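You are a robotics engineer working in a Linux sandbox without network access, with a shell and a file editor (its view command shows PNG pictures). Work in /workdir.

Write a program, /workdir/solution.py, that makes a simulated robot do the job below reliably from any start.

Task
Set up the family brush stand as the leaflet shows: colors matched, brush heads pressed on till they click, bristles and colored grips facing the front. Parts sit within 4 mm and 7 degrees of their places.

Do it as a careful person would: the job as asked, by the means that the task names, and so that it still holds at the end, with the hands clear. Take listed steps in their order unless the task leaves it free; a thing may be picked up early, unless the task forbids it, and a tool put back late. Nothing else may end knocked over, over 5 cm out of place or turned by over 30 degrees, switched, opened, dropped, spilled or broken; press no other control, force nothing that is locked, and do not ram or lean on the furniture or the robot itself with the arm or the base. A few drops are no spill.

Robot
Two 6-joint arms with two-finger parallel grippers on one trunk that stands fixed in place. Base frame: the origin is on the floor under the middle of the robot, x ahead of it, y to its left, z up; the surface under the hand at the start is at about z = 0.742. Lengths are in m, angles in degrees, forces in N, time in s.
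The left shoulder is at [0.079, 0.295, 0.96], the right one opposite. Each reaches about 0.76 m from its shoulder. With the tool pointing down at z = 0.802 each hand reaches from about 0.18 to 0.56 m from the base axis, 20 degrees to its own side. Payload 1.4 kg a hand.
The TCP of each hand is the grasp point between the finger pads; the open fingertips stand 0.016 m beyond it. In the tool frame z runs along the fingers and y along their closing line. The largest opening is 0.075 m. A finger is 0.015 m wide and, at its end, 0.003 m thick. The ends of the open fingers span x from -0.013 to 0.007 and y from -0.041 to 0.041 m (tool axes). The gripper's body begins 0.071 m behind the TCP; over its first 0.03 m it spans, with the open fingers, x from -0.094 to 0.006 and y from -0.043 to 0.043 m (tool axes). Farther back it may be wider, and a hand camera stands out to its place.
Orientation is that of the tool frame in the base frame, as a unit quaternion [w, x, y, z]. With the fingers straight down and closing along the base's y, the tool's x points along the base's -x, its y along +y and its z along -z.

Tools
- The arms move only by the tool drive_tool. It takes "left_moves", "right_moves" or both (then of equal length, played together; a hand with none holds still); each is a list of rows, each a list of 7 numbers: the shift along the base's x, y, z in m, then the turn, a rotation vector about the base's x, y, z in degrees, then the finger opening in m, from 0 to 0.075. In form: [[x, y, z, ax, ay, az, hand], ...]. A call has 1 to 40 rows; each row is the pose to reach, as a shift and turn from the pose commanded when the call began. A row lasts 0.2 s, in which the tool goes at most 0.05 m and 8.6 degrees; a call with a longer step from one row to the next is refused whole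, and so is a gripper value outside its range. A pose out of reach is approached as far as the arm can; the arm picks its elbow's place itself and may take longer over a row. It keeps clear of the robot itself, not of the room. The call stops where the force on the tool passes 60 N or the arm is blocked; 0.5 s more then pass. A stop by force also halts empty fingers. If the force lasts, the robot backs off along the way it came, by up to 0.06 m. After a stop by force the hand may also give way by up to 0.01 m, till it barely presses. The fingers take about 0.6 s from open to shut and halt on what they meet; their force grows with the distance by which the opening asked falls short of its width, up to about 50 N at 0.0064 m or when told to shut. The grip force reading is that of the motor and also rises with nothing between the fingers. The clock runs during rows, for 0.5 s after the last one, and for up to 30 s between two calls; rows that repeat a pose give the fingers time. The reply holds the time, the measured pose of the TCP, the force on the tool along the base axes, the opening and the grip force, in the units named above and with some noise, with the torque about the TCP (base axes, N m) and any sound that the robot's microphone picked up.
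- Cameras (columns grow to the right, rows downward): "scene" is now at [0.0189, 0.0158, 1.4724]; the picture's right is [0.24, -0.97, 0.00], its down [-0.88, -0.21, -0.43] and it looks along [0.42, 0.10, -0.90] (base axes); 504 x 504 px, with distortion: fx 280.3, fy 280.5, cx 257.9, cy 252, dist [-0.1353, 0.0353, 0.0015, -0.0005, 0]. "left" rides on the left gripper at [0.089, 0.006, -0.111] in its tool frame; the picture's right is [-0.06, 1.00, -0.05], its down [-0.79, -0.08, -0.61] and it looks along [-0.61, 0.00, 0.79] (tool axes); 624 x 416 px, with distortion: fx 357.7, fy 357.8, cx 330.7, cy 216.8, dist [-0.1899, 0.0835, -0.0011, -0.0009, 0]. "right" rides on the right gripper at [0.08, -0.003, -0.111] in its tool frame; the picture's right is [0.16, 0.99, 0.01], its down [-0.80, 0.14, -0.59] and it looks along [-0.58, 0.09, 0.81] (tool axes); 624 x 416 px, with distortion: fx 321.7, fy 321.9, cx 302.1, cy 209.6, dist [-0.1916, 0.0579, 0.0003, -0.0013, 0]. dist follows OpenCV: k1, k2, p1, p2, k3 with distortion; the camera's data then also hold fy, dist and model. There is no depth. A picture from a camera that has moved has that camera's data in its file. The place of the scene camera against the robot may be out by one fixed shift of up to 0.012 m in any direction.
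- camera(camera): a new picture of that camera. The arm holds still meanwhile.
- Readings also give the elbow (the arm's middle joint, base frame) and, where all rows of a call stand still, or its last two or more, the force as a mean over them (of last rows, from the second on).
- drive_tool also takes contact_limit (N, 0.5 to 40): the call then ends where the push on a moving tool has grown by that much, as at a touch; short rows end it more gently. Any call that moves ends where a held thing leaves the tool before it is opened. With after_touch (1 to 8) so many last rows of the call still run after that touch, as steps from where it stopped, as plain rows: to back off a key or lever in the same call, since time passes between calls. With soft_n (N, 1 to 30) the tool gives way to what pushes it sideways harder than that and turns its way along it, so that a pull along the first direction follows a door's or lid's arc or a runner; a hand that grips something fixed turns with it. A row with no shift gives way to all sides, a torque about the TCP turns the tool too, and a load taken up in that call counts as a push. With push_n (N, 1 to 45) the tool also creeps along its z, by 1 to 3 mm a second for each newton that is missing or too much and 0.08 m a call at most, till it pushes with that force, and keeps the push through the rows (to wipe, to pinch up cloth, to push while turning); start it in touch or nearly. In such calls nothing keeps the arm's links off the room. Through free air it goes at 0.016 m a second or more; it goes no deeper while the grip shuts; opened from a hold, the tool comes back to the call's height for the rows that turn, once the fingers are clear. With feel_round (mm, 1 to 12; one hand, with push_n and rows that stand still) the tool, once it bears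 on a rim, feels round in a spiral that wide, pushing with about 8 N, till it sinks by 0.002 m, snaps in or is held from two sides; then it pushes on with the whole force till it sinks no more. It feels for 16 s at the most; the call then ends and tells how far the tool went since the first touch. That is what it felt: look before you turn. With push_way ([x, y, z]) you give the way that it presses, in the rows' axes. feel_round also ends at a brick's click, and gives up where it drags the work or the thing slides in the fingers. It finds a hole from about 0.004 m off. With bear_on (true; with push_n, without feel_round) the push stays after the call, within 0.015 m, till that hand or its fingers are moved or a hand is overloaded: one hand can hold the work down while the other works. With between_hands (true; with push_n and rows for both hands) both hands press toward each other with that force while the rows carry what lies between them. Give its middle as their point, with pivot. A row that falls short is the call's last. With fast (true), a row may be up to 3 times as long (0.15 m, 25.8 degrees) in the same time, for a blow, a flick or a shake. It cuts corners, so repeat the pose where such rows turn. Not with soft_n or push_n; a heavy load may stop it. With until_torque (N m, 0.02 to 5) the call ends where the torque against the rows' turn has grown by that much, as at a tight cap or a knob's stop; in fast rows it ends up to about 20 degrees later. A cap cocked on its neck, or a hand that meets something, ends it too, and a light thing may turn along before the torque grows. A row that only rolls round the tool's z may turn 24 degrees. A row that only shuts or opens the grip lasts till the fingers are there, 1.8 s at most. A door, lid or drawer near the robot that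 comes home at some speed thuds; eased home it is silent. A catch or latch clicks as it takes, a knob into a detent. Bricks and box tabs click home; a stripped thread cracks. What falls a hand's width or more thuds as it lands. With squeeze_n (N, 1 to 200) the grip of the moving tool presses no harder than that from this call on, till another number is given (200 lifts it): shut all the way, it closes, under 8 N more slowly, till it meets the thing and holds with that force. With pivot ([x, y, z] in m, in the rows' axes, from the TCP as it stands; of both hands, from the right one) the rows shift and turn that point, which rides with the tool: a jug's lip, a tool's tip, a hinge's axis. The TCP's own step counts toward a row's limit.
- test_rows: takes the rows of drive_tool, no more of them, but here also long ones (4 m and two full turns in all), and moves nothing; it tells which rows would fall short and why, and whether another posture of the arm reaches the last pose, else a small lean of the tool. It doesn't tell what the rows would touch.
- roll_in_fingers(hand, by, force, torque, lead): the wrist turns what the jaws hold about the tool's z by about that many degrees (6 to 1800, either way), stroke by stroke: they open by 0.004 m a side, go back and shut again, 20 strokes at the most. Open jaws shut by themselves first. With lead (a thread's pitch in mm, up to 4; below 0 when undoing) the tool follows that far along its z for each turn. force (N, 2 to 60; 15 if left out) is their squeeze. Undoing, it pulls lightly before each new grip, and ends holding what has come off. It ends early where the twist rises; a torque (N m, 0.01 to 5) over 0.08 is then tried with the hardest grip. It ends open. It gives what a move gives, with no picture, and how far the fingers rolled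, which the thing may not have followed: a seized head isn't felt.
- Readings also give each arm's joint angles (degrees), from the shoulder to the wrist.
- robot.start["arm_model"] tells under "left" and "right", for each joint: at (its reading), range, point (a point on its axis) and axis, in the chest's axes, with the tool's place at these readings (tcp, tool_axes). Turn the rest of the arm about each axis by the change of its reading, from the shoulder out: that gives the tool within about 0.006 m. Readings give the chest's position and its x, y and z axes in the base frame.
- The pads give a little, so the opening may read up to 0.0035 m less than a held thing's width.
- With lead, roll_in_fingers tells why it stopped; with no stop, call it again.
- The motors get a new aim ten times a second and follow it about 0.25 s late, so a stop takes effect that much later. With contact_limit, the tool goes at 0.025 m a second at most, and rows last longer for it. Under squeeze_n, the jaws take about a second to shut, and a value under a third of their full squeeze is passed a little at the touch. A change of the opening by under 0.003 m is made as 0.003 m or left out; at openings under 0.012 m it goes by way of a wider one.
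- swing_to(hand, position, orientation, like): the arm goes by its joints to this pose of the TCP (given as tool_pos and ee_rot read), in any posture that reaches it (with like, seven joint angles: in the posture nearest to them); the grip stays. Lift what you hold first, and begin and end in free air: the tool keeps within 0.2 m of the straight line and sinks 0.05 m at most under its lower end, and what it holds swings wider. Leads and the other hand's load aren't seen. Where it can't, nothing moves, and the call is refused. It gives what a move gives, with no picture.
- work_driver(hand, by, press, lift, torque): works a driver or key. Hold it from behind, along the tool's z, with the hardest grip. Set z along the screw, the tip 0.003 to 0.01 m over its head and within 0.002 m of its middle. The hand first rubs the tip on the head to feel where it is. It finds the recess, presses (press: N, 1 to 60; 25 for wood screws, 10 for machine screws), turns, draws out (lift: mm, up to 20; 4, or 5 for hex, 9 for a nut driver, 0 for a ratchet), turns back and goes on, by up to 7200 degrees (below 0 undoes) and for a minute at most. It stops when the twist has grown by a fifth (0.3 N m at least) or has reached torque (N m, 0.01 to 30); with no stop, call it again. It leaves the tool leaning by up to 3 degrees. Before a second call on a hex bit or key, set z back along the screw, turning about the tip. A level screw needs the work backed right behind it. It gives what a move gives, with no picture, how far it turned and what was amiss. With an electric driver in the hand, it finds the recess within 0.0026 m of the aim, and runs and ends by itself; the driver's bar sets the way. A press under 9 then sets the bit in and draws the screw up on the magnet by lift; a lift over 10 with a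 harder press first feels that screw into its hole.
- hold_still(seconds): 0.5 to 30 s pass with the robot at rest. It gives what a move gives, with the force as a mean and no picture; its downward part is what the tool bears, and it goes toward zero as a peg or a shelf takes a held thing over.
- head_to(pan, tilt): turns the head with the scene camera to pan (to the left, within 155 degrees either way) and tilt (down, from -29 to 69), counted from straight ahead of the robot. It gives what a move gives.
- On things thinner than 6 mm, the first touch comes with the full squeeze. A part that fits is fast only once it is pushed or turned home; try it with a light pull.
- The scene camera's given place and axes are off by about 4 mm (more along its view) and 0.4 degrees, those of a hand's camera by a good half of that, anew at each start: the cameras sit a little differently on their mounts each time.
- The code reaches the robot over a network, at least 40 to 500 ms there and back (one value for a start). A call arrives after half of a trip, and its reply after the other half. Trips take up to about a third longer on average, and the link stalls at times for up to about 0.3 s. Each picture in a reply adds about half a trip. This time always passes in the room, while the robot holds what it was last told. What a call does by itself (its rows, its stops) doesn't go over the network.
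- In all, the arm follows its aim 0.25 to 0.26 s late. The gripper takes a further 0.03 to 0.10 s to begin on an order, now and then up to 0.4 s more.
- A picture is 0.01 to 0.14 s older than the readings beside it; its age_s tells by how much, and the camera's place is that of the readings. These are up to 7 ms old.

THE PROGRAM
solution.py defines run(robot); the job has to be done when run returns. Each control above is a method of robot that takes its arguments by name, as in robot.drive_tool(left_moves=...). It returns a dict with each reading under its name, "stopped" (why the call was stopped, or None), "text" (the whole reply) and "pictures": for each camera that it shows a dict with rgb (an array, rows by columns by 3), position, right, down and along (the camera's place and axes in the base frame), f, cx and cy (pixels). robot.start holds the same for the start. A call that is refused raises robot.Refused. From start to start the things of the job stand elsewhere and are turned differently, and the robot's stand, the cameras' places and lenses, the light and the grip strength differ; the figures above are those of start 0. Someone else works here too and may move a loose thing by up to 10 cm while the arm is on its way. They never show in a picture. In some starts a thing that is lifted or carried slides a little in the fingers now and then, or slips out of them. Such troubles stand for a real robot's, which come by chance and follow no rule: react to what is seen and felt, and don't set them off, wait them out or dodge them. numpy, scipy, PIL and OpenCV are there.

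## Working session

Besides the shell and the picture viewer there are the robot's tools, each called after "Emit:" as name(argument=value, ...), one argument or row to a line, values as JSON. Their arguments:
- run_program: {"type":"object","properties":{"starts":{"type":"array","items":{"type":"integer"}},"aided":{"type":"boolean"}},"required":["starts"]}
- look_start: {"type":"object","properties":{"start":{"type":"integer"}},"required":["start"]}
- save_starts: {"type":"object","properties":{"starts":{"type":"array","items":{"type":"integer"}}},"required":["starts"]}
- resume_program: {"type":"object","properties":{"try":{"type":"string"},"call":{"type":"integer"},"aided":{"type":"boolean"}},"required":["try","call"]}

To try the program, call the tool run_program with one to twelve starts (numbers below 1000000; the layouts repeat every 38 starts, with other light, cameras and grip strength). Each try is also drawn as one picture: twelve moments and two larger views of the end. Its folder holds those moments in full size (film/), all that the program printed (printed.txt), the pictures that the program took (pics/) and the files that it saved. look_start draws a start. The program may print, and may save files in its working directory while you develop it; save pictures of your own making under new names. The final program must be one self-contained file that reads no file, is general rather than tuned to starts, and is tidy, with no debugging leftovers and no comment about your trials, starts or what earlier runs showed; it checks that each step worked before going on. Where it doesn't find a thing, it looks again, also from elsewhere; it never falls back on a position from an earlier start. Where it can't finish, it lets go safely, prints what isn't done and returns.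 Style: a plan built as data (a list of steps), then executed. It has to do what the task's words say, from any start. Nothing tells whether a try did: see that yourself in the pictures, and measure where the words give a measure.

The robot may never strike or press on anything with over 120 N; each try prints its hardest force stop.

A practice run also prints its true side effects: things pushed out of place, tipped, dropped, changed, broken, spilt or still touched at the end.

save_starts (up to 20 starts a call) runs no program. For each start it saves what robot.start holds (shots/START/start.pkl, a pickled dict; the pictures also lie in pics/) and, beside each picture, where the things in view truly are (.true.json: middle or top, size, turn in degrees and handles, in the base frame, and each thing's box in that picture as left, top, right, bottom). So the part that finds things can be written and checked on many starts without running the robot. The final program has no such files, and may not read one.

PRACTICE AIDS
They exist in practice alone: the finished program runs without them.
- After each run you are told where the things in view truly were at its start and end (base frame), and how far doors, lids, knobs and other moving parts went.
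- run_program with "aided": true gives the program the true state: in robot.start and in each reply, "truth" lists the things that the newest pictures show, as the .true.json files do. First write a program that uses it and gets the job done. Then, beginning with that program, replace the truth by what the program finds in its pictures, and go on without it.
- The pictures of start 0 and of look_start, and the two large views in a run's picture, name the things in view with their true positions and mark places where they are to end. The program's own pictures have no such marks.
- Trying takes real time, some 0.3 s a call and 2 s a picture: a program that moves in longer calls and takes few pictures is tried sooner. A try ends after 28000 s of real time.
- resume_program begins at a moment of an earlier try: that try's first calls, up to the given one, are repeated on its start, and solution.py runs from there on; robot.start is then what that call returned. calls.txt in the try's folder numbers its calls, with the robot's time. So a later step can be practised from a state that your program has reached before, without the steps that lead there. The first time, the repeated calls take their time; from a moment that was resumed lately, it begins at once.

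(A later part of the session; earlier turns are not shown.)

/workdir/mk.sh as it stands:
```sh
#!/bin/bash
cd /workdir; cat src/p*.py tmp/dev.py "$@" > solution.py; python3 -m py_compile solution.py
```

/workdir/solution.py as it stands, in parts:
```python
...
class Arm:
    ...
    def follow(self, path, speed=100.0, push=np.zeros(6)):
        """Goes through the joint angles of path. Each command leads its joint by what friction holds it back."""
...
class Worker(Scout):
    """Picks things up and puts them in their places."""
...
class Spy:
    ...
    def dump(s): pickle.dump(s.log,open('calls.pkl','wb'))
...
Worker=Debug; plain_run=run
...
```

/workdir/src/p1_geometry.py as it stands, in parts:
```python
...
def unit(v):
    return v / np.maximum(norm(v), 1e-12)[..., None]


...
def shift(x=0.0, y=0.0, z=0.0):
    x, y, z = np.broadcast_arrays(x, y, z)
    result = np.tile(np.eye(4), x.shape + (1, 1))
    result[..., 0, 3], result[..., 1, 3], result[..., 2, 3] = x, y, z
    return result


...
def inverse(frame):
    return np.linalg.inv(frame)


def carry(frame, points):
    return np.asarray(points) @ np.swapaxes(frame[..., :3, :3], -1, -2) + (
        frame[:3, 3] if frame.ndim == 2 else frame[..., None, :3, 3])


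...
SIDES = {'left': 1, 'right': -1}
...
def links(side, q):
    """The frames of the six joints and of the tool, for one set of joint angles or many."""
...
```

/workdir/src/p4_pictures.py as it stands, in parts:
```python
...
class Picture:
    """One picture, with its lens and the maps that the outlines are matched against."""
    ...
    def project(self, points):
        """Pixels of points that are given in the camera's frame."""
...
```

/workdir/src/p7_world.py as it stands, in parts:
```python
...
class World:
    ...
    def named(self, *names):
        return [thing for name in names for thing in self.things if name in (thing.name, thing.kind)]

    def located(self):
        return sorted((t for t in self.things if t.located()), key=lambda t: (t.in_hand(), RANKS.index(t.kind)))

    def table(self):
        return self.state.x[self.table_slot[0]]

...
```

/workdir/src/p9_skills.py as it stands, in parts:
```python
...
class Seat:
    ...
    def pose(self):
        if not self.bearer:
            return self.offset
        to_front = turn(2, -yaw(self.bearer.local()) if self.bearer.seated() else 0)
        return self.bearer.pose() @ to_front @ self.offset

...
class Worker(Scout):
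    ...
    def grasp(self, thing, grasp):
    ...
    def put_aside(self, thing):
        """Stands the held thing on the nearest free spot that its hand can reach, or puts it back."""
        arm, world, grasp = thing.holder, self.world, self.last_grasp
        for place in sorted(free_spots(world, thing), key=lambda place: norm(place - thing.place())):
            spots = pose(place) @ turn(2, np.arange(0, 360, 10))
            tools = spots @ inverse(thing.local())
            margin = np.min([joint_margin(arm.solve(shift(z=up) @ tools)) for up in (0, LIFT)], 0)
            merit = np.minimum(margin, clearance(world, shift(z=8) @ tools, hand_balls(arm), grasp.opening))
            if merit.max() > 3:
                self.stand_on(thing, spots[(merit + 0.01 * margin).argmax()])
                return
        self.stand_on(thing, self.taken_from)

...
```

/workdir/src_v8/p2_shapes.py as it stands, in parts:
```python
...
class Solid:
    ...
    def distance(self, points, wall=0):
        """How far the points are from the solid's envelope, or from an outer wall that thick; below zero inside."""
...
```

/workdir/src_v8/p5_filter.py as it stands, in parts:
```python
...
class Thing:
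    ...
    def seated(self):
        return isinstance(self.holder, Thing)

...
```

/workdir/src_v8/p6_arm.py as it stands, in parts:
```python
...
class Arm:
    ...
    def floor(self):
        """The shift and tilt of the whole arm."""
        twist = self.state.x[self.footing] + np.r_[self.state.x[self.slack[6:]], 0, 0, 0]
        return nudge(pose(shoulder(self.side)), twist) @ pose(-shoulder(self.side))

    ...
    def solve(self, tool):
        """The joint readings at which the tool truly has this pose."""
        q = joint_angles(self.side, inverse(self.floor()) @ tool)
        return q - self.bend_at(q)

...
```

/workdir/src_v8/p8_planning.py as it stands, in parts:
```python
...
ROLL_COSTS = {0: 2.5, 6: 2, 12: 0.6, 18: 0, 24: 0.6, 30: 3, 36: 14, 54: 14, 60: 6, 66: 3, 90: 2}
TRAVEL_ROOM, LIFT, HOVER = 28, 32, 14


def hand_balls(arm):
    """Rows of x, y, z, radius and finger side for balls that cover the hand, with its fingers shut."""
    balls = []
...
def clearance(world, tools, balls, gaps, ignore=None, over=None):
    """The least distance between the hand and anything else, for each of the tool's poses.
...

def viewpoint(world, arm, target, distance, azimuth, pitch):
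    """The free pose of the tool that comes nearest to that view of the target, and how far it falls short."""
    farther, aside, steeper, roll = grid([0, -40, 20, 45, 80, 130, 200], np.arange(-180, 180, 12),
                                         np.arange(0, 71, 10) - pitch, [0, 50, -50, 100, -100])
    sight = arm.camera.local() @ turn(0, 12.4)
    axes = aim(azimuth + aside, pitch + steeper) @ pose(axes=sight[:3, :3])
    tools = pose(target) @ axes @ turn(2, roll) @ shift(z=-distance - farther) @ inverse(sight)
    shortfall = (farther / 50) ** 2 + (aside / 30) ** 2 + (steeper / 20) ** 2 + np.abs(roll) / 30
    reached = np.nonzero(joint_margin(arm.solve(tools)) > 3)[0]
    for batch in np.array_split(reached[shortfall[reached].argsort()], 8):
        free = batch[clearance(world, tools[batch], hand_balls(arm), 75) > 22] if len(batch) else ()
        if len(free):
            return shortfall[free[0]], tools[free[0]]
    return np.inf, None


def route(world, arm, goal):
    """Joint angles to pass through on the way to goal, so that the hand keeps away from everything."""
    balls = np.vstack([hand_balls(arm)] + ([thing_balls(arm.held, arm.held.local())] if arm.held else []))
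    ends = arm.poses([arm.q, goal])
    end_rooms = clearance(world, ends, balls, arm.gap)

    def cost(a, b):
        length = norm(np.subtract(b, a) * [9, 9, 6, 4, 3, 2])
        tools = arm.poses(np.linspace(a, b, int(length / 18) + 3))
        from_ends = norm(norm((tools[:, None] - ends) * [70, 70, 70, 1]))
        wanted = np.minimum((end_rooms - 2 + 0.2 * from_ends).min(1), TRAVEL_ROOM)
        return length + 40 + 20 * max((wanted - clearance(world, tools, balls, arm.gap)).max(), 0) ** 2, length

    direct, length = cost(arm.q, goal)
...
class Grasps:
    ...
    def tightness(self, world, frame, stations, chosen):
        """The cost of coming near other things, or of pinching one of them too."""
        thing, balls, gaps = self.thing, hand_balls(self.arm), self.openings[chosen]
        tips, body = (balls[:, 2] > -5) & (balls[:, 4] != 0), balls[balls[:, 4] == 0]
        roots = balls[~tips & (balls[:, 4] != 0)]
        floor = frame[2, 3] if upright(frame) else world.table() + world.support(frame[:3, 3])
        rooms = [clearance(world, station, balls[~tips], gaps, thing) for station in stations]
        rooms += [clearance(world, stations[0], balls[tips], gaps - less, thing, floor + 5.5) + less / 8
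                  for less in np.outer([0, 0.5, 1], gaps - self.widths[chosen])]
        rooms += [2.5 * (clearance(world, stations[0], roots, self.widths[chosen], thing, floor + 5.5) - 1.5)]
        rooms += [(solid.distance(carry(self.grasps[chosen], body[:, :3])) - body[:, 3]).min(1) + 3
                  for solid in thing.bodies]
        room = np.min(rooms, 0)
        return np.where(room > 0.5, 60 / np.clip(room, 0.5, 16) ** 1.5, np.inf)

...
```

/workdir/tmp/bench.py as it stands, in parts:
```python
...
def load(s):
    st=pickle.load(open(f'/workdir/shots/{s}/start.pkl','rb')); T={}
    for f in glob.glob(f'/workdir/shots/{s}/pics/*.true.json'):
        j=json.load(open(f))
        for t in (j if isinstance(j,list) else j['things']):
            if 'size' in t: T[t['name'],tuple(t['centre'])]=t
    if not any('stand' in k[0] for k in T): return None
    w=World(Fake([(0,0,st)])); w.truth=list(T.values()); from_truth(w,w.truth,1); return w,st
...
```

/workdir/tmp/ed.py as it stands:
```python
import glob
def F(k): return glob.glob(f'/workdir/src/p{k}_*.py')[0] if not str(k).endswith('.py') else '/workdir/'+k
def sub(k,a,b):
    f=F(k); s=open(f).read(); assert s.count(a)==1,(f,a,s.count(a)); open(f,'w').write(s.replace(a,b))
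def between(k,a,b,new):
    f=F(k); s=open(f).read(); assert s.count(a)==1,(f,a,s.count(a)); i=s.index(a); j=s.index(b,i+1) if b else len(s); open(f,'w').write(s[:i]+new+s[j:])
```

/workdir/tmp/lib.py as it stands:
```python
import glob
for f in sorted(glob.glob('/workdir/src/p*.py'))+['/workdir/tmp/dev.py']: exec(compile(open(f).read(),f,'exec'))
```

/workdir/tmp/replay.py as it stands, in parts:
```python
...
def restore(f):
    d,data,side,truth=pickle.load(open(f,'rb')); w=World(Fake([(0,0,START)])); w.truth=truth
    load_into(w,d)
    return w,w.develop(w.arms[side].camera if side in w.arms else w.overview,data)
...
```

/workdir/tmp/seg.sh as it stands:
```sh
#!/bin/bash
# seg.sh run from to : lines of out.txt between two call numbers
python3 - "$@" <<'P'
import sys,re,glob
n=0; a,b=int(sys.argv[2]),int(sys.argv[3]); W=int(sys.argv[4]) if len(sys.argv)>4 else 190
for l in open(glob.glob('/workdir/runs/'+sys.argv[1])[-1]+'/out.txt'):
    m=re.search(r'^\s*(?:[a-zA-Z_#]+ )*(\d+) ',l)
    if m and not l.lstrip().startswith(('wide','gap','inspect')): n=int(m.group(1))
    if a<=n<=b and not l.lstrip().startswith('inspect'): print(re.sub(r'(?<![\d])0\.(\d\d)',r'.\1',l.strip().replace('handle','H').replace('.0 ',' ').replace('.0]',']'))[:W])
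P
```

View /workdir/tmp/a.png

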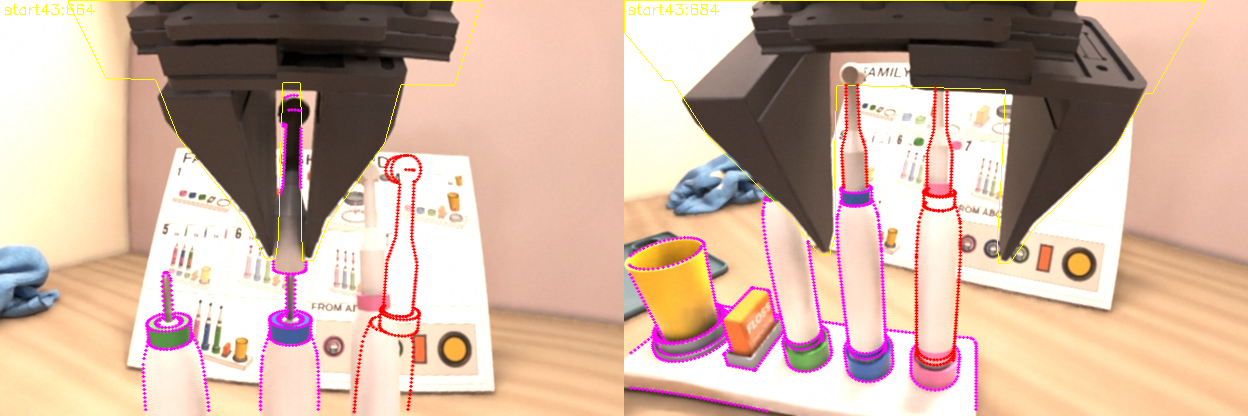

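```bash
cd /workdir; python3 - <<'E'
import pickle,numpy as np
L=pickle.load(open('runs/050_start43/calls.pkl','rb'))
for n in range(503,517):
    name,kw,o=L[n]
    hs=[(np.round(np.array(t['centre'])*1000).astype(int).tolist(),t['yaw'],t['tilt']) for t in o.get('truth',[]) if t['name']=='brush head' and abs(t['centre'][1]+.21)<.06]
    print(n,name[:3],o.get('right_tool_pos'),o.get('right_force'),o.get('right_finger_gap'),hs)
E
```

```text
503 cam None None None [([426, -212, 783], -68.0, 0), ([441, -258, 783], -89.0, 0)]
504 dri [0.4288, -0.2126, 0.776] [0.8, -0.3, -0.5] 0.0395 [([426, -212, 783], -68.0, 0), ([441, -258, 783], -89.0, 0)]
505 dri [0.4288, -0.2127, 0.7761] [-0.3, 1.0, 2.3] 0.013 [([426, -212, 783], -69.0, 1), ([441, -258, 783], -89.0, 0)]
506 cam None None None [([426, -212, 783], -69.0, 1), ([441, -258, 783], -89.0, 0)]
507 dri [0.4279, -0.2119, 0.7784] [1.9, 0.4, -0.3] 0.013 [([428, -212, 786], -26.0, 2), ([441, -258, 783], -89.0, 0)]
508 cam None None None [([428, -212, 786], -26.0, 2), ([441, -258, 783], -89.0, 0)]
509 dri [0.4266, -0.2103, 0.7762] [1.6, 0.8, -1.2] 0.013 [([427, -209, 786], 15.0, 8), ([441, -258, 783], -89.0, 0)]
510 cam None None None [([427, -209, 786], 15.0, 8), ([441, -258, 783], -89.0, 0)]
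511 dri [0.4293, -0.2108, 0.7739] [-1.2, -0.2, 0.7] 0.013 [([430, -208, 784], 15.0, 8), ([441, -258, 783], -89.0, 0)]
512 cam None None None [([430, -208, 784], 15.0, 8), ([441, -258, 783], -89.0, 0)]
513 dri [0.4293, -0.2107, 0.7742] [-0.5, -0.9, 0.2] 0.013 [([430, -208, 784], 15.0, 8), ([441, -258, 783], -89.0, 0)]
514 dri [0.4291, -0.2102, 0.7744] [0.7, 0.9, 0.2] 0.04 [([458, -248, 754], 34.0, 87), ([441, -258, 783], -89.0, 0)]
515 dri [0.4256, -0.1992, 0.8557] [-0.4, 0.0, -0.6] 0.04 [([458, -248, 754], 34.0, 87), ([441, -258, 783], -89.0, 0)]
516 cam None None None [([458, -248, 754], 34.0, 87), ([441, -258, 783], -89.0, 0)]
```

```bash
cd /workdir/tmp; cat > h1.py <<'E'
from replay import *
L=pickle.load(open('../runs/050_start43/calls.pkl','rb'))
for n in range(660,686):
    name,kw,o=L[n]
    if name=='camera': continue
    print(n,o.get('right_tool_pos'),o.get('right_force'),[(t['name'][:6],np.round(np.array(t['centre'])*1000).astype(int).tolist(),t['tilt']) for t in o.get('truth',[]) if t['name'] in('pink toothbrush handle',) or t['name']=='brush head' and abs(t['centre'][1])<.06 and t['centre'][0]>.46])
for n in (660,662,664,675,679):
    w,p=restore(f'/workdir/runs/050_start43/s{n}.pkl'); a=w.arms['right']; b=hand_balls(a)
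    c=[clearance(w,a.pose(),b[i:i+1],a.gap,a.held) for i in range(len(b))]
    h=[t for t in w.named('head') if t.seated()][0]
    pts=carry(a.pose(),b[:,:3]+np.outer(a.gap*b[:,4],[0,.5,0])); d=np.min([s.distance(carry(inverse(h.pose()),pts)) for s in h.bodies],0)-b[:,3]
    print(n,d.min().round(1),b[d.argmin()],'top in tool',carry(inverse(a.pose())@h.pose(),[0,0,70]),'q',a.q, 'tool x',a.pose()[:3,0])
E
python3 h1.py
```

```text
661 [0.4447, 0.0251, 0.9808] [0.6, 2.7, 0.8] [('pink t', [488, 4, 851], 11), ('brush ', [502, 18, 948], 11)]
663 [0.4449, 0.0279, 0.95] [0.1, -0.2, 0.8] [('pink t', [488, 4, 851], 11), ('brush ', [502, 18, 948], 11)]
665 [0.4458, 0.0282, 0.9512] [1.0, 0.2, 0.4] [('pink t', [488, 4, 851], 11), ('brush ', [502, 18, 948], 11)]
667 [0.4455, 0.0286, 0.9422] [0.4, -0.3, 1.6] [('pink t', [488, 4, 851], 11), ('brush ', [502, 18, 948], 11)]
669 [0.4464, 0.029, 0.9423] [-0.5, 0.1, 1.1] [('pink t', [488, 4, 851], 11), ('brush ', [502, 18, 948], 11)]
670 [0.4455, 0.0296, 0.9334] [0.3, -0.4, 0.7] [('pink t', [488, 4, 851], 11), ('brush ', [502, 19, 948], 11)]
672 [0.4465, 0.0292, 0.9325] [-1.1, -0.1, 0.8] [('pink t', [488, 4, 851], 11), ('brush ', [502, 19, 948], 11)]
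674 [0.4464, 0.0291, 0.9282] [-0.4, -0.1, -0.3] [('pink t', [488, 4, 851], 11), ('brush ', [502, 19, 948], 11)]
676 [0.4463, 0.0292, 0.9282] [0.2, 1.1, -0.6] [('pink t', [488, 4, 851], 11), ('brush ', [502, 19, 948], 11)]
677 [0.4465, 0.029, 0.9282] [-0.7, -0.2, -1.0] [('pink t', [488, 4, 851], 11), ('brush ', [502, 19, 948], 11)]
678 [0.4189, 0.0152, 0.9617] [1.9, 1.5, -0.5] [('pink t', [488, 4, 851], 11), ('brush ', [502, 19, 948], 11)]
680 [0.4184, 0.0151, 0.9616] [1.5, 1.3, 0.5] [('pink t', [488, 4, 851], 11), ('brush ', [502, 19, 948], 11)]
681 [0.3372, -0.0354, 0.9148] [-0.5, -0.7, 1.0] [('pink t', [488, 4, 851], 11), ('brush ', [502, 19, 948], 11)]
683 [0.4255, -0.047, 0.9166] [-1.6, -1.2, -0.4] [('pink t', [488, 4, 851], 11), ('brush ', [502, 19, 948], 11)]
685 [0.431, -0.0878, 0.936] [-0.3, 1.2, -0.7] [('pink t', [488, 4, 851], 11), ('brush ', [502, 19, 948], 11)]
660 290.5 [ -44.    0. -195.   33.    0.] top in tool [ -25.75 -327.37 -240.52] q [71.15 59.93 64.54 11.33 96.27  9.65] tool x [-0.33 -0.61 -0.72]
662 34.7 [-9.32 -2.03  8.    2.03 -1.  ] top in tool [-11.74 -51.38  14.13] q [ 42.56  23.59  83.21  32.09 100.92  15.31] tool x [-0.64 -0.3  -0.7 ]
664 30.4 [-24.79  -5.8  -22.     5.8   -1.  ] top in tool [-30.57 -51.33  -6.49] q [ 42.81  25.13  87.76  26.41 100.98  15.04] tool x [-0.64 -0.31 -0.7 ]
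675 23.2 [-42.05  -7.73 -32.     7.73  -1.  ] top in tool [-46.27 -50.44 -24.15] q [ 42.83  27.05  89.64  23.37 101.19  15.21] tool x [-0.65 -0.31 -0.69]
679 35.1 [-16.14  -2.75   0.     2.75  -1.  ] top in tool [-45.07 -49.9   21.14] q [ 44.05  19.07  93.25  27.71 101.99  16.38] tool x [-0.65 -0.31 -0.69]
```

```bash
cd /workdir/tmp; cat > h1.py <<'E'
from replay import *
L=pickle.load(open('../runs/050_start43/calls.pkl','rb')); last=None; prev=None
for n in range(480,662):
    name,kw,o=L[n]
    v=[(np.round(np.array(t['centre'])*1000).astype(int).tolist(),t['tilt']) for t in o.get('truth',[]) if t['name'] in('pink toothbrush handle',)]
    if v:
        if last is None or abs(v[0][1]-last)>1: print(prev,'->',n,o.get('right_tool_pos'),o.get('right_joint angles'),v)
        last=v[0][1]; prev=n
for n in (566,569,571,573,593,613):
    w,p=restore(f'/workdir/runs/050_start43/s{n}.pkl'); a=w.arms['right']; b=hand_balls(a)
    pts=carry(a.pose(),b[:,:3]+np.outer(a.gap*b[:,4],[0,.5,0]))
    out=[]
    for h in w.located():
        d=np.min([s.distance(carry(inverse(h.pose()),pts)) for s in h.bodies],0)-b[:,3]
        if d.min()<25: out.append((h.name,d.min().round(1),b[d.argmin()].round()))
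    h=[t for t in w.named('head') if t.seated()][0]
    print(n,out,'top in tool',carry(inverse(a.pose())@h.pose(),[0,0,70]),a.q,'low',(pts[:,2]-b[:,3]).min()-w.table())
    if n==573: print([l[:3,3] for l in links('right',a.q)],carry(h.pose(),[0,0,73]))
E
python3 h1.py; sed -n '/^# -* *kinem/,$p;' ../src/p1_geometry.py | head -5; grep -n "^def links" -B14 -A18 ../src/p1_geometry.py
```

```text
None -> 480 [0.4524, -0.0239, 0.9877] [36.1, 33.5, 0.0, 60.5, 60.5, 97.2, 16.2] [([477, -6, 850], 0)]
567 -> 568 [0.3129, 0.0296, 0.7928] [33.5, 53.3, 0.0, 86.9, 49.9, 52.5, 76.5] [([484, -4, 851], 5)]
584 -> 585 [0.2818, 0.0053, 0.8188] [52.7, 25.5, 0.0, 111.3, 25.5, 83.9, -12.4] [([477, -7, 850], 0)]
587 -> 588 [0.3105, 0.0318, 0.7928] [33.9, 55.0, 0.0, 84.0, 53.7, 52.5, 76.7] [([488, -2, 851], 9)]
589 -> 590 [0.3013, 0.0425, 0.7732] [35.9, 57.4, 0.0, 84.5, 50.2, 52.3, 80.3] [([489, 2, 851], 11)]
566 [] top in tool [-161.93 -154.1  -137.8 ] [54.9  36.38 92.85 43.92 92.33 19.07] low 59.11971995635963
569 [('stand', np.float64(22.0), array([-88.,  21., -72.,   9.,   1.])), ('head', np.float64(23.2), array([-16.,  -3.,   0.,   3.,  -1.]))] top in tool [  -3.02   97.92 -240.32] [33.58 53.36 86.72 50.09 52.38 76.58] low 31.9778522382054
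571 [('stand', np.float64(6.8), array([-88.,  21., -72.,   9.,   1.])), ('head', np.float64(12.8), array([-26.,  -4., -12.,   4.,  -1.]))] top in tool [  -2.44   98.99 -265.08] [35.8  55.03 88.98 44.56 51.88 79.54] low 12.484972756513798
573 [('stand', np.float64(4.3), array([-88.,  21., -72.,   9.,   1.])), ('tray', np.float64(23.2), array([-81., -30., -86.,  18.,   0.])), ('head', np.float64(9.2), array([-34.,  -6., -22.,   6.,  -1.]))] top in tool [   1.55  100.35 -275.88] [36.63 56.13 89.85 41.5  51.25 81.12] low 2.663105054792254
[array([  60., -300.,  960.]), array([  76.05, -288.07,  960.  ]), array([ 251.97, -157.29, 1107.13]), array([401.87, -45.85, 937.61]), array([394.14, -51.6 , 864.24]), array([394.14, -51.6 , 864.24]), array([295.7 ,  47.17, 763.53])] [483.43  -1.26 988.49]
593 [('stand', np.float64(3.8), array([-88.,  21., -72.,   9.,   1.])), ('head', np.float64(11.4), array([-34.,   6., -22.,   6.,   1.]))] top in tool [   6.06   81.09 -281.45] [36.75 58.69 84.5  48.81 51.87 81.8 ] low 2.7576669687425692
613 [('stand', np.float64(8.7), array([-88.,  21., -72.,   9.,   1.])), ('head', np.float64(12.5), array([-9.,  2.,  8.,  2.,  1.]))] top in tool [ -22.82  105.55 -270.29] [37.32 52.83 93.   38.72 56.14 82.15] low 2.677238495072743
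# ---------------------------------------------------------------- kinematics

SIDES = {'left': 1, 'right': -1}
LOWEST = np.array([-148, -88, 28, -88, 2, -118.0])
HIGHEST = np.array([173, 118, 175, 88, 178, 118.0])
135-
136-SIDES = {'left': 1, 'right': -1}
137-LOWEST = np.array([-148, -88, 28, -88, 2, -118.0])
138-HIGHEST = np.array([173, 118, 175, 88, 178, 118.0])
139-FINGERS_DOWN = turn(1, 180)
140-WRIST_TO_TCP = shift(44, 0, 166.3)
141-JOINT_AXES = (2, 1, 1, 1, 0, 2)
142-LINK_MASSES = np.array([0, 1.4, 1.0, 0.45, 0.4, 0.75])
143-
144-
145-def shoulder(side):
146-    return np.array([60, 300.0 * SIDES[side], 960])
147-
148-
149:def links(side, q):
150-    """The frames of the six joints and of the tool, for one set of joint angles or many."""
151-    s, q = SIDES[side], np.moveaxis(np.asarray(q, float), -1, 0)
152-    frames = [pose(shoulder(side)) @ turn(2, -s * q[0])]
153-    for step in (shift(20) @ turn(1, q[1]), shift(z=264) @ turn(1, q[2] - 90),
154-                 shift(245, 0, 60) @ turn(1, q[3] - 90), shift(z=-74) @ turn(0, s * (q[4] - 90)),
155-                 turn(2, s * q[5]), FINGERS_DOWN @ WRIST_TO_TCP):
156-        frames.append(frames[-1] @ step)
157-    return frames
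158-
159-
160-def joint_twists(side, frames, point):
161-    """How a point moves and turns for each degree of each joint (6 x 6)."""
162-    s = SIDES[side]
163-    axes = np.array([f[:3, k] * sign for f, k, sign in zip(frames, JOINT_AXES, (-s, 1, 1, 1, s, s))])
164-    origins = np.array([f[:3, 3] for f in frames[:6]])
165-    return np.c_[np.cross(axes, point - origins) * RAD, axes].T
166-
167-
```

```bash
cd /workdir; cat > tmp/x2.py <<'E'
def experiment(robot):
    k=Worker(robot); arm=k.world.arms['right']; out=[]
    robot.head_to(pan=-15,tilt=45)
    for q in ([-20,20,80,40,90,0],[60,20,80,40,90,0],[80,15,70,20,90,90],[80,15,70,-20,140,90]):
        arm.follow([np.array(q,float)],150); out.append((arm.q,robot.camera(camera='scene')['pictures']['scene']))
    pickle.dump(out,open('w.pkl','wb'))
E
./mk.sh tmp/x2.py; tail -3 solution.py
```

```text
    for q in ([-20,20,80,40,90,0],[60,20,80,40,90,0],[80,15,70,20,90,90],[80,15,70,-20,140,90]):
        arm.follow([np.array(q,float)],150); out.append((arm.q,robot.camera(camera='scene')['pictures']['scene']))
    pickle.dump(out,open('w.pkl','wb'))
```

Emit:
run_program(
  starts=[0],
  aided=true,
)

```text
start 0: the program crashed; ended at 16 s after 7 calls; force stops 0; side effects: none; picture: runs/051_start0/film.png
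truly, at the start (base frame, m): family brush stand middle [0.48, 0.104, 0.763], turned -88.0 degrees; pink toothbrush handle middle [0.41, 0.433, 0.83], turned 68.0 degrees; pink ring middle [0.416, -0.157, 0.75], turned 30.0 degrees; blue toothbrush handle middle [0.417, 0.373, 0.83], turned 4.0 degrees; blue ring middle [0.455, -0.221, 0.75], turned 125.0 degrees; green toothbrush handle middle [0.423, 0.314, 0.83], turned 24.0 degrees; green ring middle [0.41, -0.222, 0.75], turned -144.0 degrees; floss box middle [0.35, 0.494, 0.765], turned -61.0 degrees; gray drip saucer middle [0.332, -0.185, 0.753], turned -151.0 degrees; yellow rinsing cup middle [0.312, 0.346, 0.786], turned 98.0 degrees; brush head middle [0.478, -0.116, 0.783], turned -92.0 degrees; brush head middle [0.476, -0.174, 0.783], turned -89.0 degrees; brush head middle [0.469, -0.257, 0.783], turned -103.0 degrees; handle tray middle [0.352, 0.366, 0.75], turned -84.0 degrees; brush head tray middle [0.399, -0.187, 0.754], turned -98.0 degrees; toothbrush leaflet middle [0.739, 0.13, 0.874], turned -80.0 degrees
truly, at the end (base frame, m): family brush stand middle [0.48, 0.104, 0.763], turned -88.0 degrees; pink toothbrush handle middle [0.41, 0.433, 0.83], turned 68.0 degrees; blue toothbrush handle middle [0.417, 0.373, 0.83], turned 4.0 degrees; green toothbrush handle middle [0.423, 0.314, 0.83], turned 24.0 degrees; floss box middle [0.35, 0.494, 0.765], turned -61.0 degrees; yellow rinsing cup middle [0.312, 0.346, 0.786], turned 98.0 degrees; brush head middle [0.478, -0.116, 0.783], turned -92.0 degrees; brush head middle [0.476, -0.174, 0.783], turned -89.0 degrees; brush head middle [0.469, -0.257, 0.783], turned -103.0 degrees; handle tray middle [0.352, 0.366, 0.75], turned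 -84.0 degrees; toothbrush leaflet middle [0.739, 0.13, 0.874], turned -80.0 degrees
Traceback (most recent call last):
  File "solution.py", line 2532, in run
    globals().get('experiment',plain_run)(robot)
    ~~~~~~~~~~~~~~~~~~~~~~~~~~~~~~~~~~~~~^^^^^^^
  File "solution.py", line 2556, in experiment
    arm.follow([np.array(q,float)],150); out.append((arm.q,robot.camera(camera='scene')['pictures']['scene']))
    ~~~~~~~~~~^^^^^^^^^^^^^^^^^^^^^^^^^
  File "solution.py", line 995, in follow
    self.send([*commands, commands[-1], commands[-1]])
    ~~~~~~~~~^^^^^^^^^^^^^^^^^^^^^^^^^^^^^^^^^^^^^^^^^
  File "solution.py", line 974, in send
    raise Trouble(f'the {self.side} arm ' + (f'was {stop}' if stop else 'fell short'))
<run_path>.Trouble: the right arm fell short
```

```bash
cd /workdir/tmp; cat > h2.py <<'E'
from replay import *
out=pickle.load(open(sorted(glob.glob('../runs/*_start0/w.pkl'))[-1],'rb')); ims=[]
B=np.array([(0,12,0,34),(0,-12,0,34),(45,0,-30,30),(66,0,-72,36),(0,0,-74,36)])
for q,d in out:
    p=Picture(d,None); F=links('right',q); S=5
    im=cv2.resize(p.rgb[...,::-1].astype(np.uint8),None,fx=S,fy=S,interpolation=cv2.INTER_CUBIC)
    im=(255*(im/255)**.7).astype(np.uint8)
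    for b in B:
        c=carry(inverse(p.given)@F[3],b[:3]); u=(p.project(c)+.5)*S
        cv2.circle(im,tuple(int(k) for k in u),int(b[3]*p.focal[0]/c[2]*S),(0,0,255),1)
    u=(p.project(carry(inverse(p.given)@F[3],[0,0,-70]))*S).astype(int)
    ims.append(cv2.getRectSubPix(im,(700,600),tuple(map(float,u))))
cv2.imwrite('a.png',np.vstack([np.hstack(ims[:2]),np.hstack(ims[2:])]))
E
python3 h2.py && echo ok
```

```text
Traceback (most recent call last):
  File "/workdir/tmp/h2.py", line 2, in <module>
    out=pickle.load(open(sorted(glob.glob('../runs/*_start0/w.pkl'))[-1],'rb')); ims=[]
                         ~~~~~~~~~~~~~~~~~~~~~~~~~~~~~~~~~~~~~~~~~~~^^^^
IndexError: list index out of range
```

```bash
cd /workdir/tmp; cat > h2.py <<'E'
from replay import *
ims=[]; C=[]
B=np.array([(0,12,0,34),(0,-12,0,34),(45,0,-30,30),(66,0,-72,36),(0,0,-74,36)])
for f in glob.glob('../shots/*/start.pkl'):
    st=pickle.load(open(f,'rb')); d=st['pictures']['scene']; p=Picture(d,None)
    for side in SIDES:
        F=links(side,np.delete(st[side+'_joint angles'],2)); c=carry(inverse(p.given)@F[3],[0,0,-70]); u=p.project(c)
        if (np.abs(u-252)<200).all(): C.append((abs(unit(c)@(inverse(p.given)@F[3])[:3,1]),len(C),p,F,u))
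for s,_,p,F,u in sorted(C)[::-1][:4]:
    S=5; print(s)
    im=cv2.resize(p.rgb[...,::-1].astype(np.uint8),None,fx=S,fy=S,interpolation=cv2.INTER_CUBIC)
    im=(255*(im/255)**.6).astype(np.uint8)
    for b in B:
        c=carry(inverse(p.given)@F[3],b[:3]); v=(p.project(c)+.5)*S
        cv2.circle(im,tuple(int(k) for k in v),int(b[3]*p.focal[0]/c[2]*S*.9),(0,0,255),1)
    ims.append(cv2.getRectSubPix(im,(650,560),tuple(map(float,u*S))))
cv2.imwrite('a.png',np.vstack([np.hstack(ims[:2]),np.hstack(ims[2:])]))
E
python3 h2.py && echo ok
```

```text
0.6416973238477607
0.6326669502307583
0.6323991414450276
0.6318941317886441
ok
```

View /workdir/tmp/a.png

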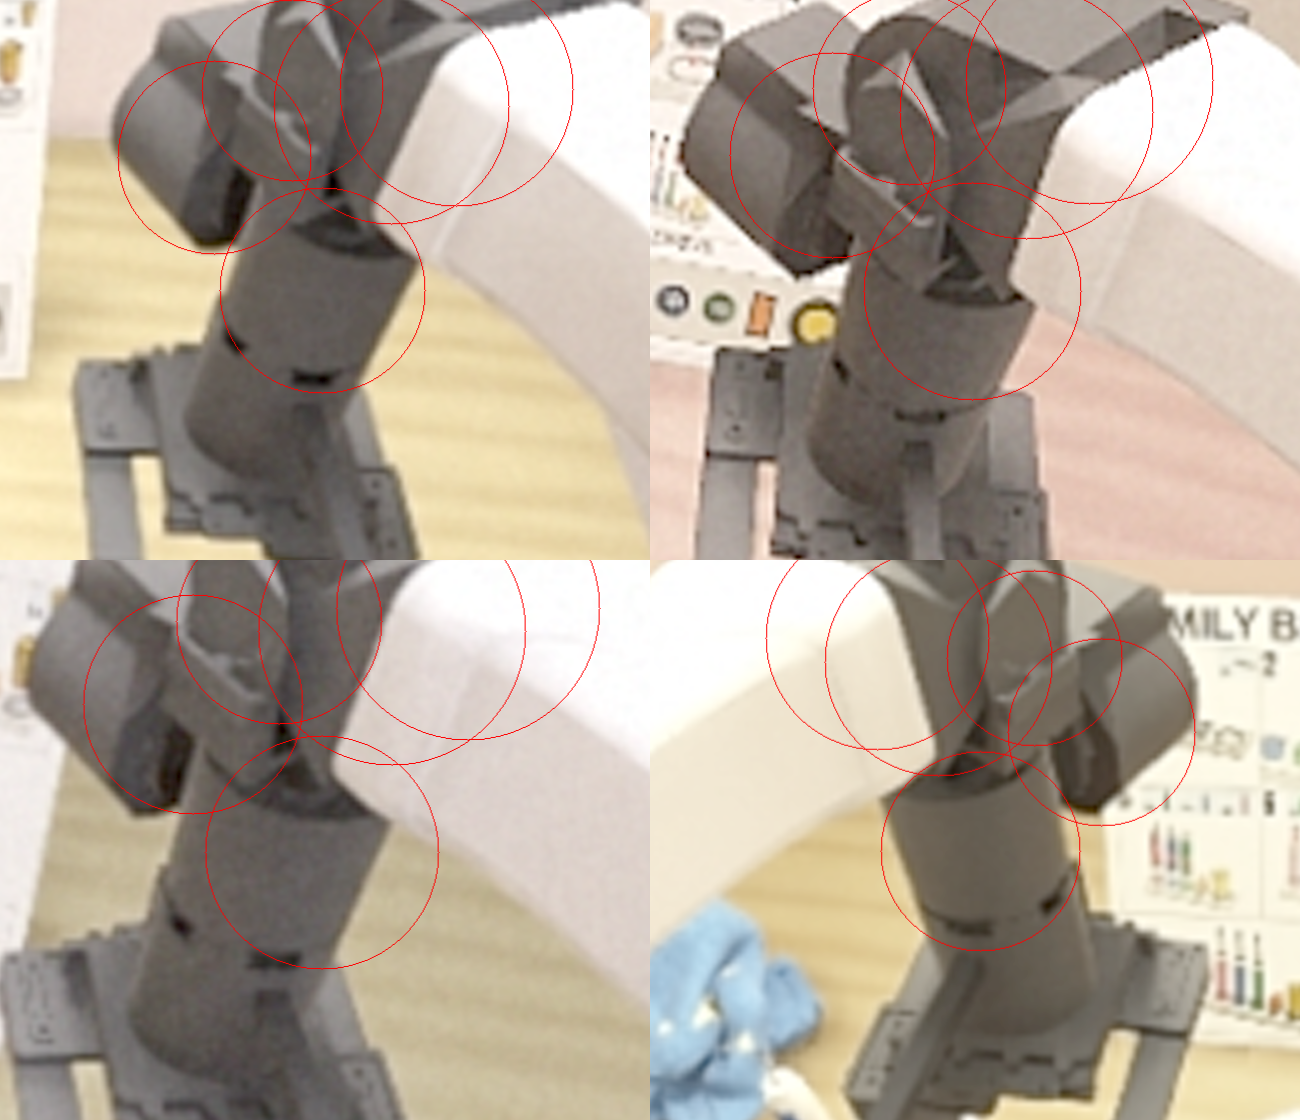

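```bash
cd /workdir/tmp; (OMP_NUM_THREADS=1 python3 dry.py 5 11 21 31 > dry_before.txt 2>&1); cat > e.py <<'E'
from ed import *
sub('8',"""TRAVEL_ROOM, LIFT, HOVER = 28, 32, 14
""","""TRAVEL_ROOM, LIFT, HOVER = 28, 32, 14
# Balls that cover the forearm and the wrist, by the number of their joint's frame.
ARM_BALLS = {2: [(135, 0, 60, 30, 0), (190, 0, 60, 30, 0)],
             3: [(0, 0, 0, 44, 0), (50, 0, -25, 38, 0), (70, 0, -72, 44, 0)]}
""")
sub('8',"""def viewpoint(""","""def arm_clearance(world, arm, tools, balls, gaps, ignore=None):
    \"\"\"Like clearance, for the hand together with its wrist and forearm.\"\"\"
    frames = links(arm.side, arm.solve(tools))
    rooms = [clearance(world, arm.floor() @ frames[k], np.array(covers), 0) for k, covers in ARM_BALLS.items()]
    return np.minimum(clearance(world, tools, balls, gaps, ignore), np.min(rooms, 0))


def viewpoint(""")
sub('8',"batch[clearance(world, tools[batch], hand_balls(arm), 75) > 22]","batch[arm_clearance(world, arm, tools[batch], hand_balls(arm), 75) > 22]")
sub('8',"end_rooms = clearance(world, ends, balls, arm.gap)","end_rooms = arm_clearance(world, arm, ends, balls, arm.gap)")
sub('8',"""        return length + 40 + 20 * max((wanted - clearance(world, tools, balls, arm.gap)).max(), 0) ** 2, length
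""","""        lack = wanted - arm_clearance(world, arm, tools, balls, arm.gap)
        return length + 40 + 20 * max(lack.max(), 0) ** 2, length
""")
sub('8',"rooms = [clearance(world, station, balls[~tips], gaps, thing) for station in stations]","rooms = [arm_clearance(world, self.arm, station, balls[~tips], gaps, thing) for station in stations]")
sub('9',"""            merit = np.minimum(margin, clearance(world, shift(z=8) @ tools, hand_balls(arm), grasp.opening))
""","""            merit = np.minimum(margin, arm_clearance(world, arm, shift(z=8) @ tools, hand_balls(arm), grasp.opening))
""")
E
python3 e.py; cd ..; ./mk.sh; cd tmp; OMP_NUM_THREADS=1 python3 dry.py 5 11 21 31 > dry_after.txt 2>&1; cut -c1-330 dry_before.txt; echo; cut -c1-330 dry_after.txt; cat > h1.py <<'E'
from replay import *
for n in (566,569,571,573,593,613):
    w,p=restore(f'/workdir/runs/050_start43/s{n}.pkl'); a=w.arms['right']; print(n,arm_clearance(w,a,a.pose(),hand_balls(a)[-1:],a.gap).round(1),end='; ')
E
python3 h1.py
```

```text
5 L5 L25 L5 L30 L30 L30 R30 R30 R30 tR30 ttL45 tR35 32s
11 L0 R20 L20 L20 L20 L15 L45 R40 R45 R35 R50 R10L40 41s
21 L20R15 R20 R45 R60 L20t L30 R20 R25 R25 R45 tR35 R45 33s
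31 L10 L25 L20 L30 L30 L15 L25 R20 R0 L25(4) R35 R45 44s

5 L5 L25 L5 L30 L30 L30 R30 R30 R30 tR30 ttL45 tR35 37s
11 L0 R20 L20 L20 L20 L15 L45 R40 R45 R35 R50 R10L40 48s
21 L20R15 R20 R45 R60 L20t L30 R20 R25 R25 R45 tR35 R45 39s
31 L10 L25 L20 L30 L30 L15 L25 R20 R0 L25(4) R35 R45 48s
566 51.4; 569 -28.8; 571 -28.3; 573 -25.6; 593 -31.9; 613 -18.9; 
```

```bash
cd /workdir; tmp/seg.sh '050_*t40' 312 365 200 | grep -v "^inspect" | grep -v "^3[45][0-9] \|^33[3-9] "; rm -f runs/04[13]*/s*.pkl.none
```

```text
313 l pinkH(300,.77,1.45,3) [-5.2 -3 7 1.3]
DONE 313 593s pink H est[0.4 0.2 0 -0 -0 1.4] true[0.9 0.4 0 0] tilt 0,0
grasp 313 green ring right pitch 45 z 16 q [-24.5 29.2 132.1 3.7 45.3 -69.3] doubt 10.0
317 r greenring(87,.92,1.42,1) [-6.5 -4.5 7.1 0]
319 r greenring(101,.95,1.37,0) [-6.5 -4.5 7 0]
321 r greenring(110,.85,1.28,0) [-6.5 -4.5 7 0]
329 r greenring(76,1.00,1.37,1) [-6.6 -4.6 6.8 0]
gap 17.7 in hand [-0.3 0.1 1.2 -1.1 -1.4 -0.3]
331 r greenring(80,.82,1.42,1) [-6.4 -3.8 7.6 0]
insert 331 green ring ending -82,0
TROUBLE 331 the place is out of reach ['work_on', 'advance', 'insert', 'insert', 'hover', 'travel', 'go', 'trace']
stand_on 332 green ring [320 -275 751]
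wide blue ring 1.55,0->1.84 [0 -0.2 -0.9 -0 0.1 -0]
grasp 344 green ring left pitch 45 z 16 q [65.5 65.2 63.3 6.6 92.9 4.1] doubt 9.8
360 l greenring(88,.98,1.03,1) [-6.9 -3.7 6.9 0]
gap 17.4 in hand [0.7 -0.1 0.7 0.7 -0.9 1.5]
362 l greenring(87,.76,1.38,1) [-6.7 -3.4 7.6 0]
insert 362 green ring ending -15,0
364 l greenH(74,.91,1.28,1) greenring(87,.83,1.33,0) [-5.3 -3.2 7.6 0] [-5.3 -3.5 7.1 0.3] est[2.2 2.4 62.9 0.2 -0.7 0.7] true[2 2 62 -160] tilt 0,0
```

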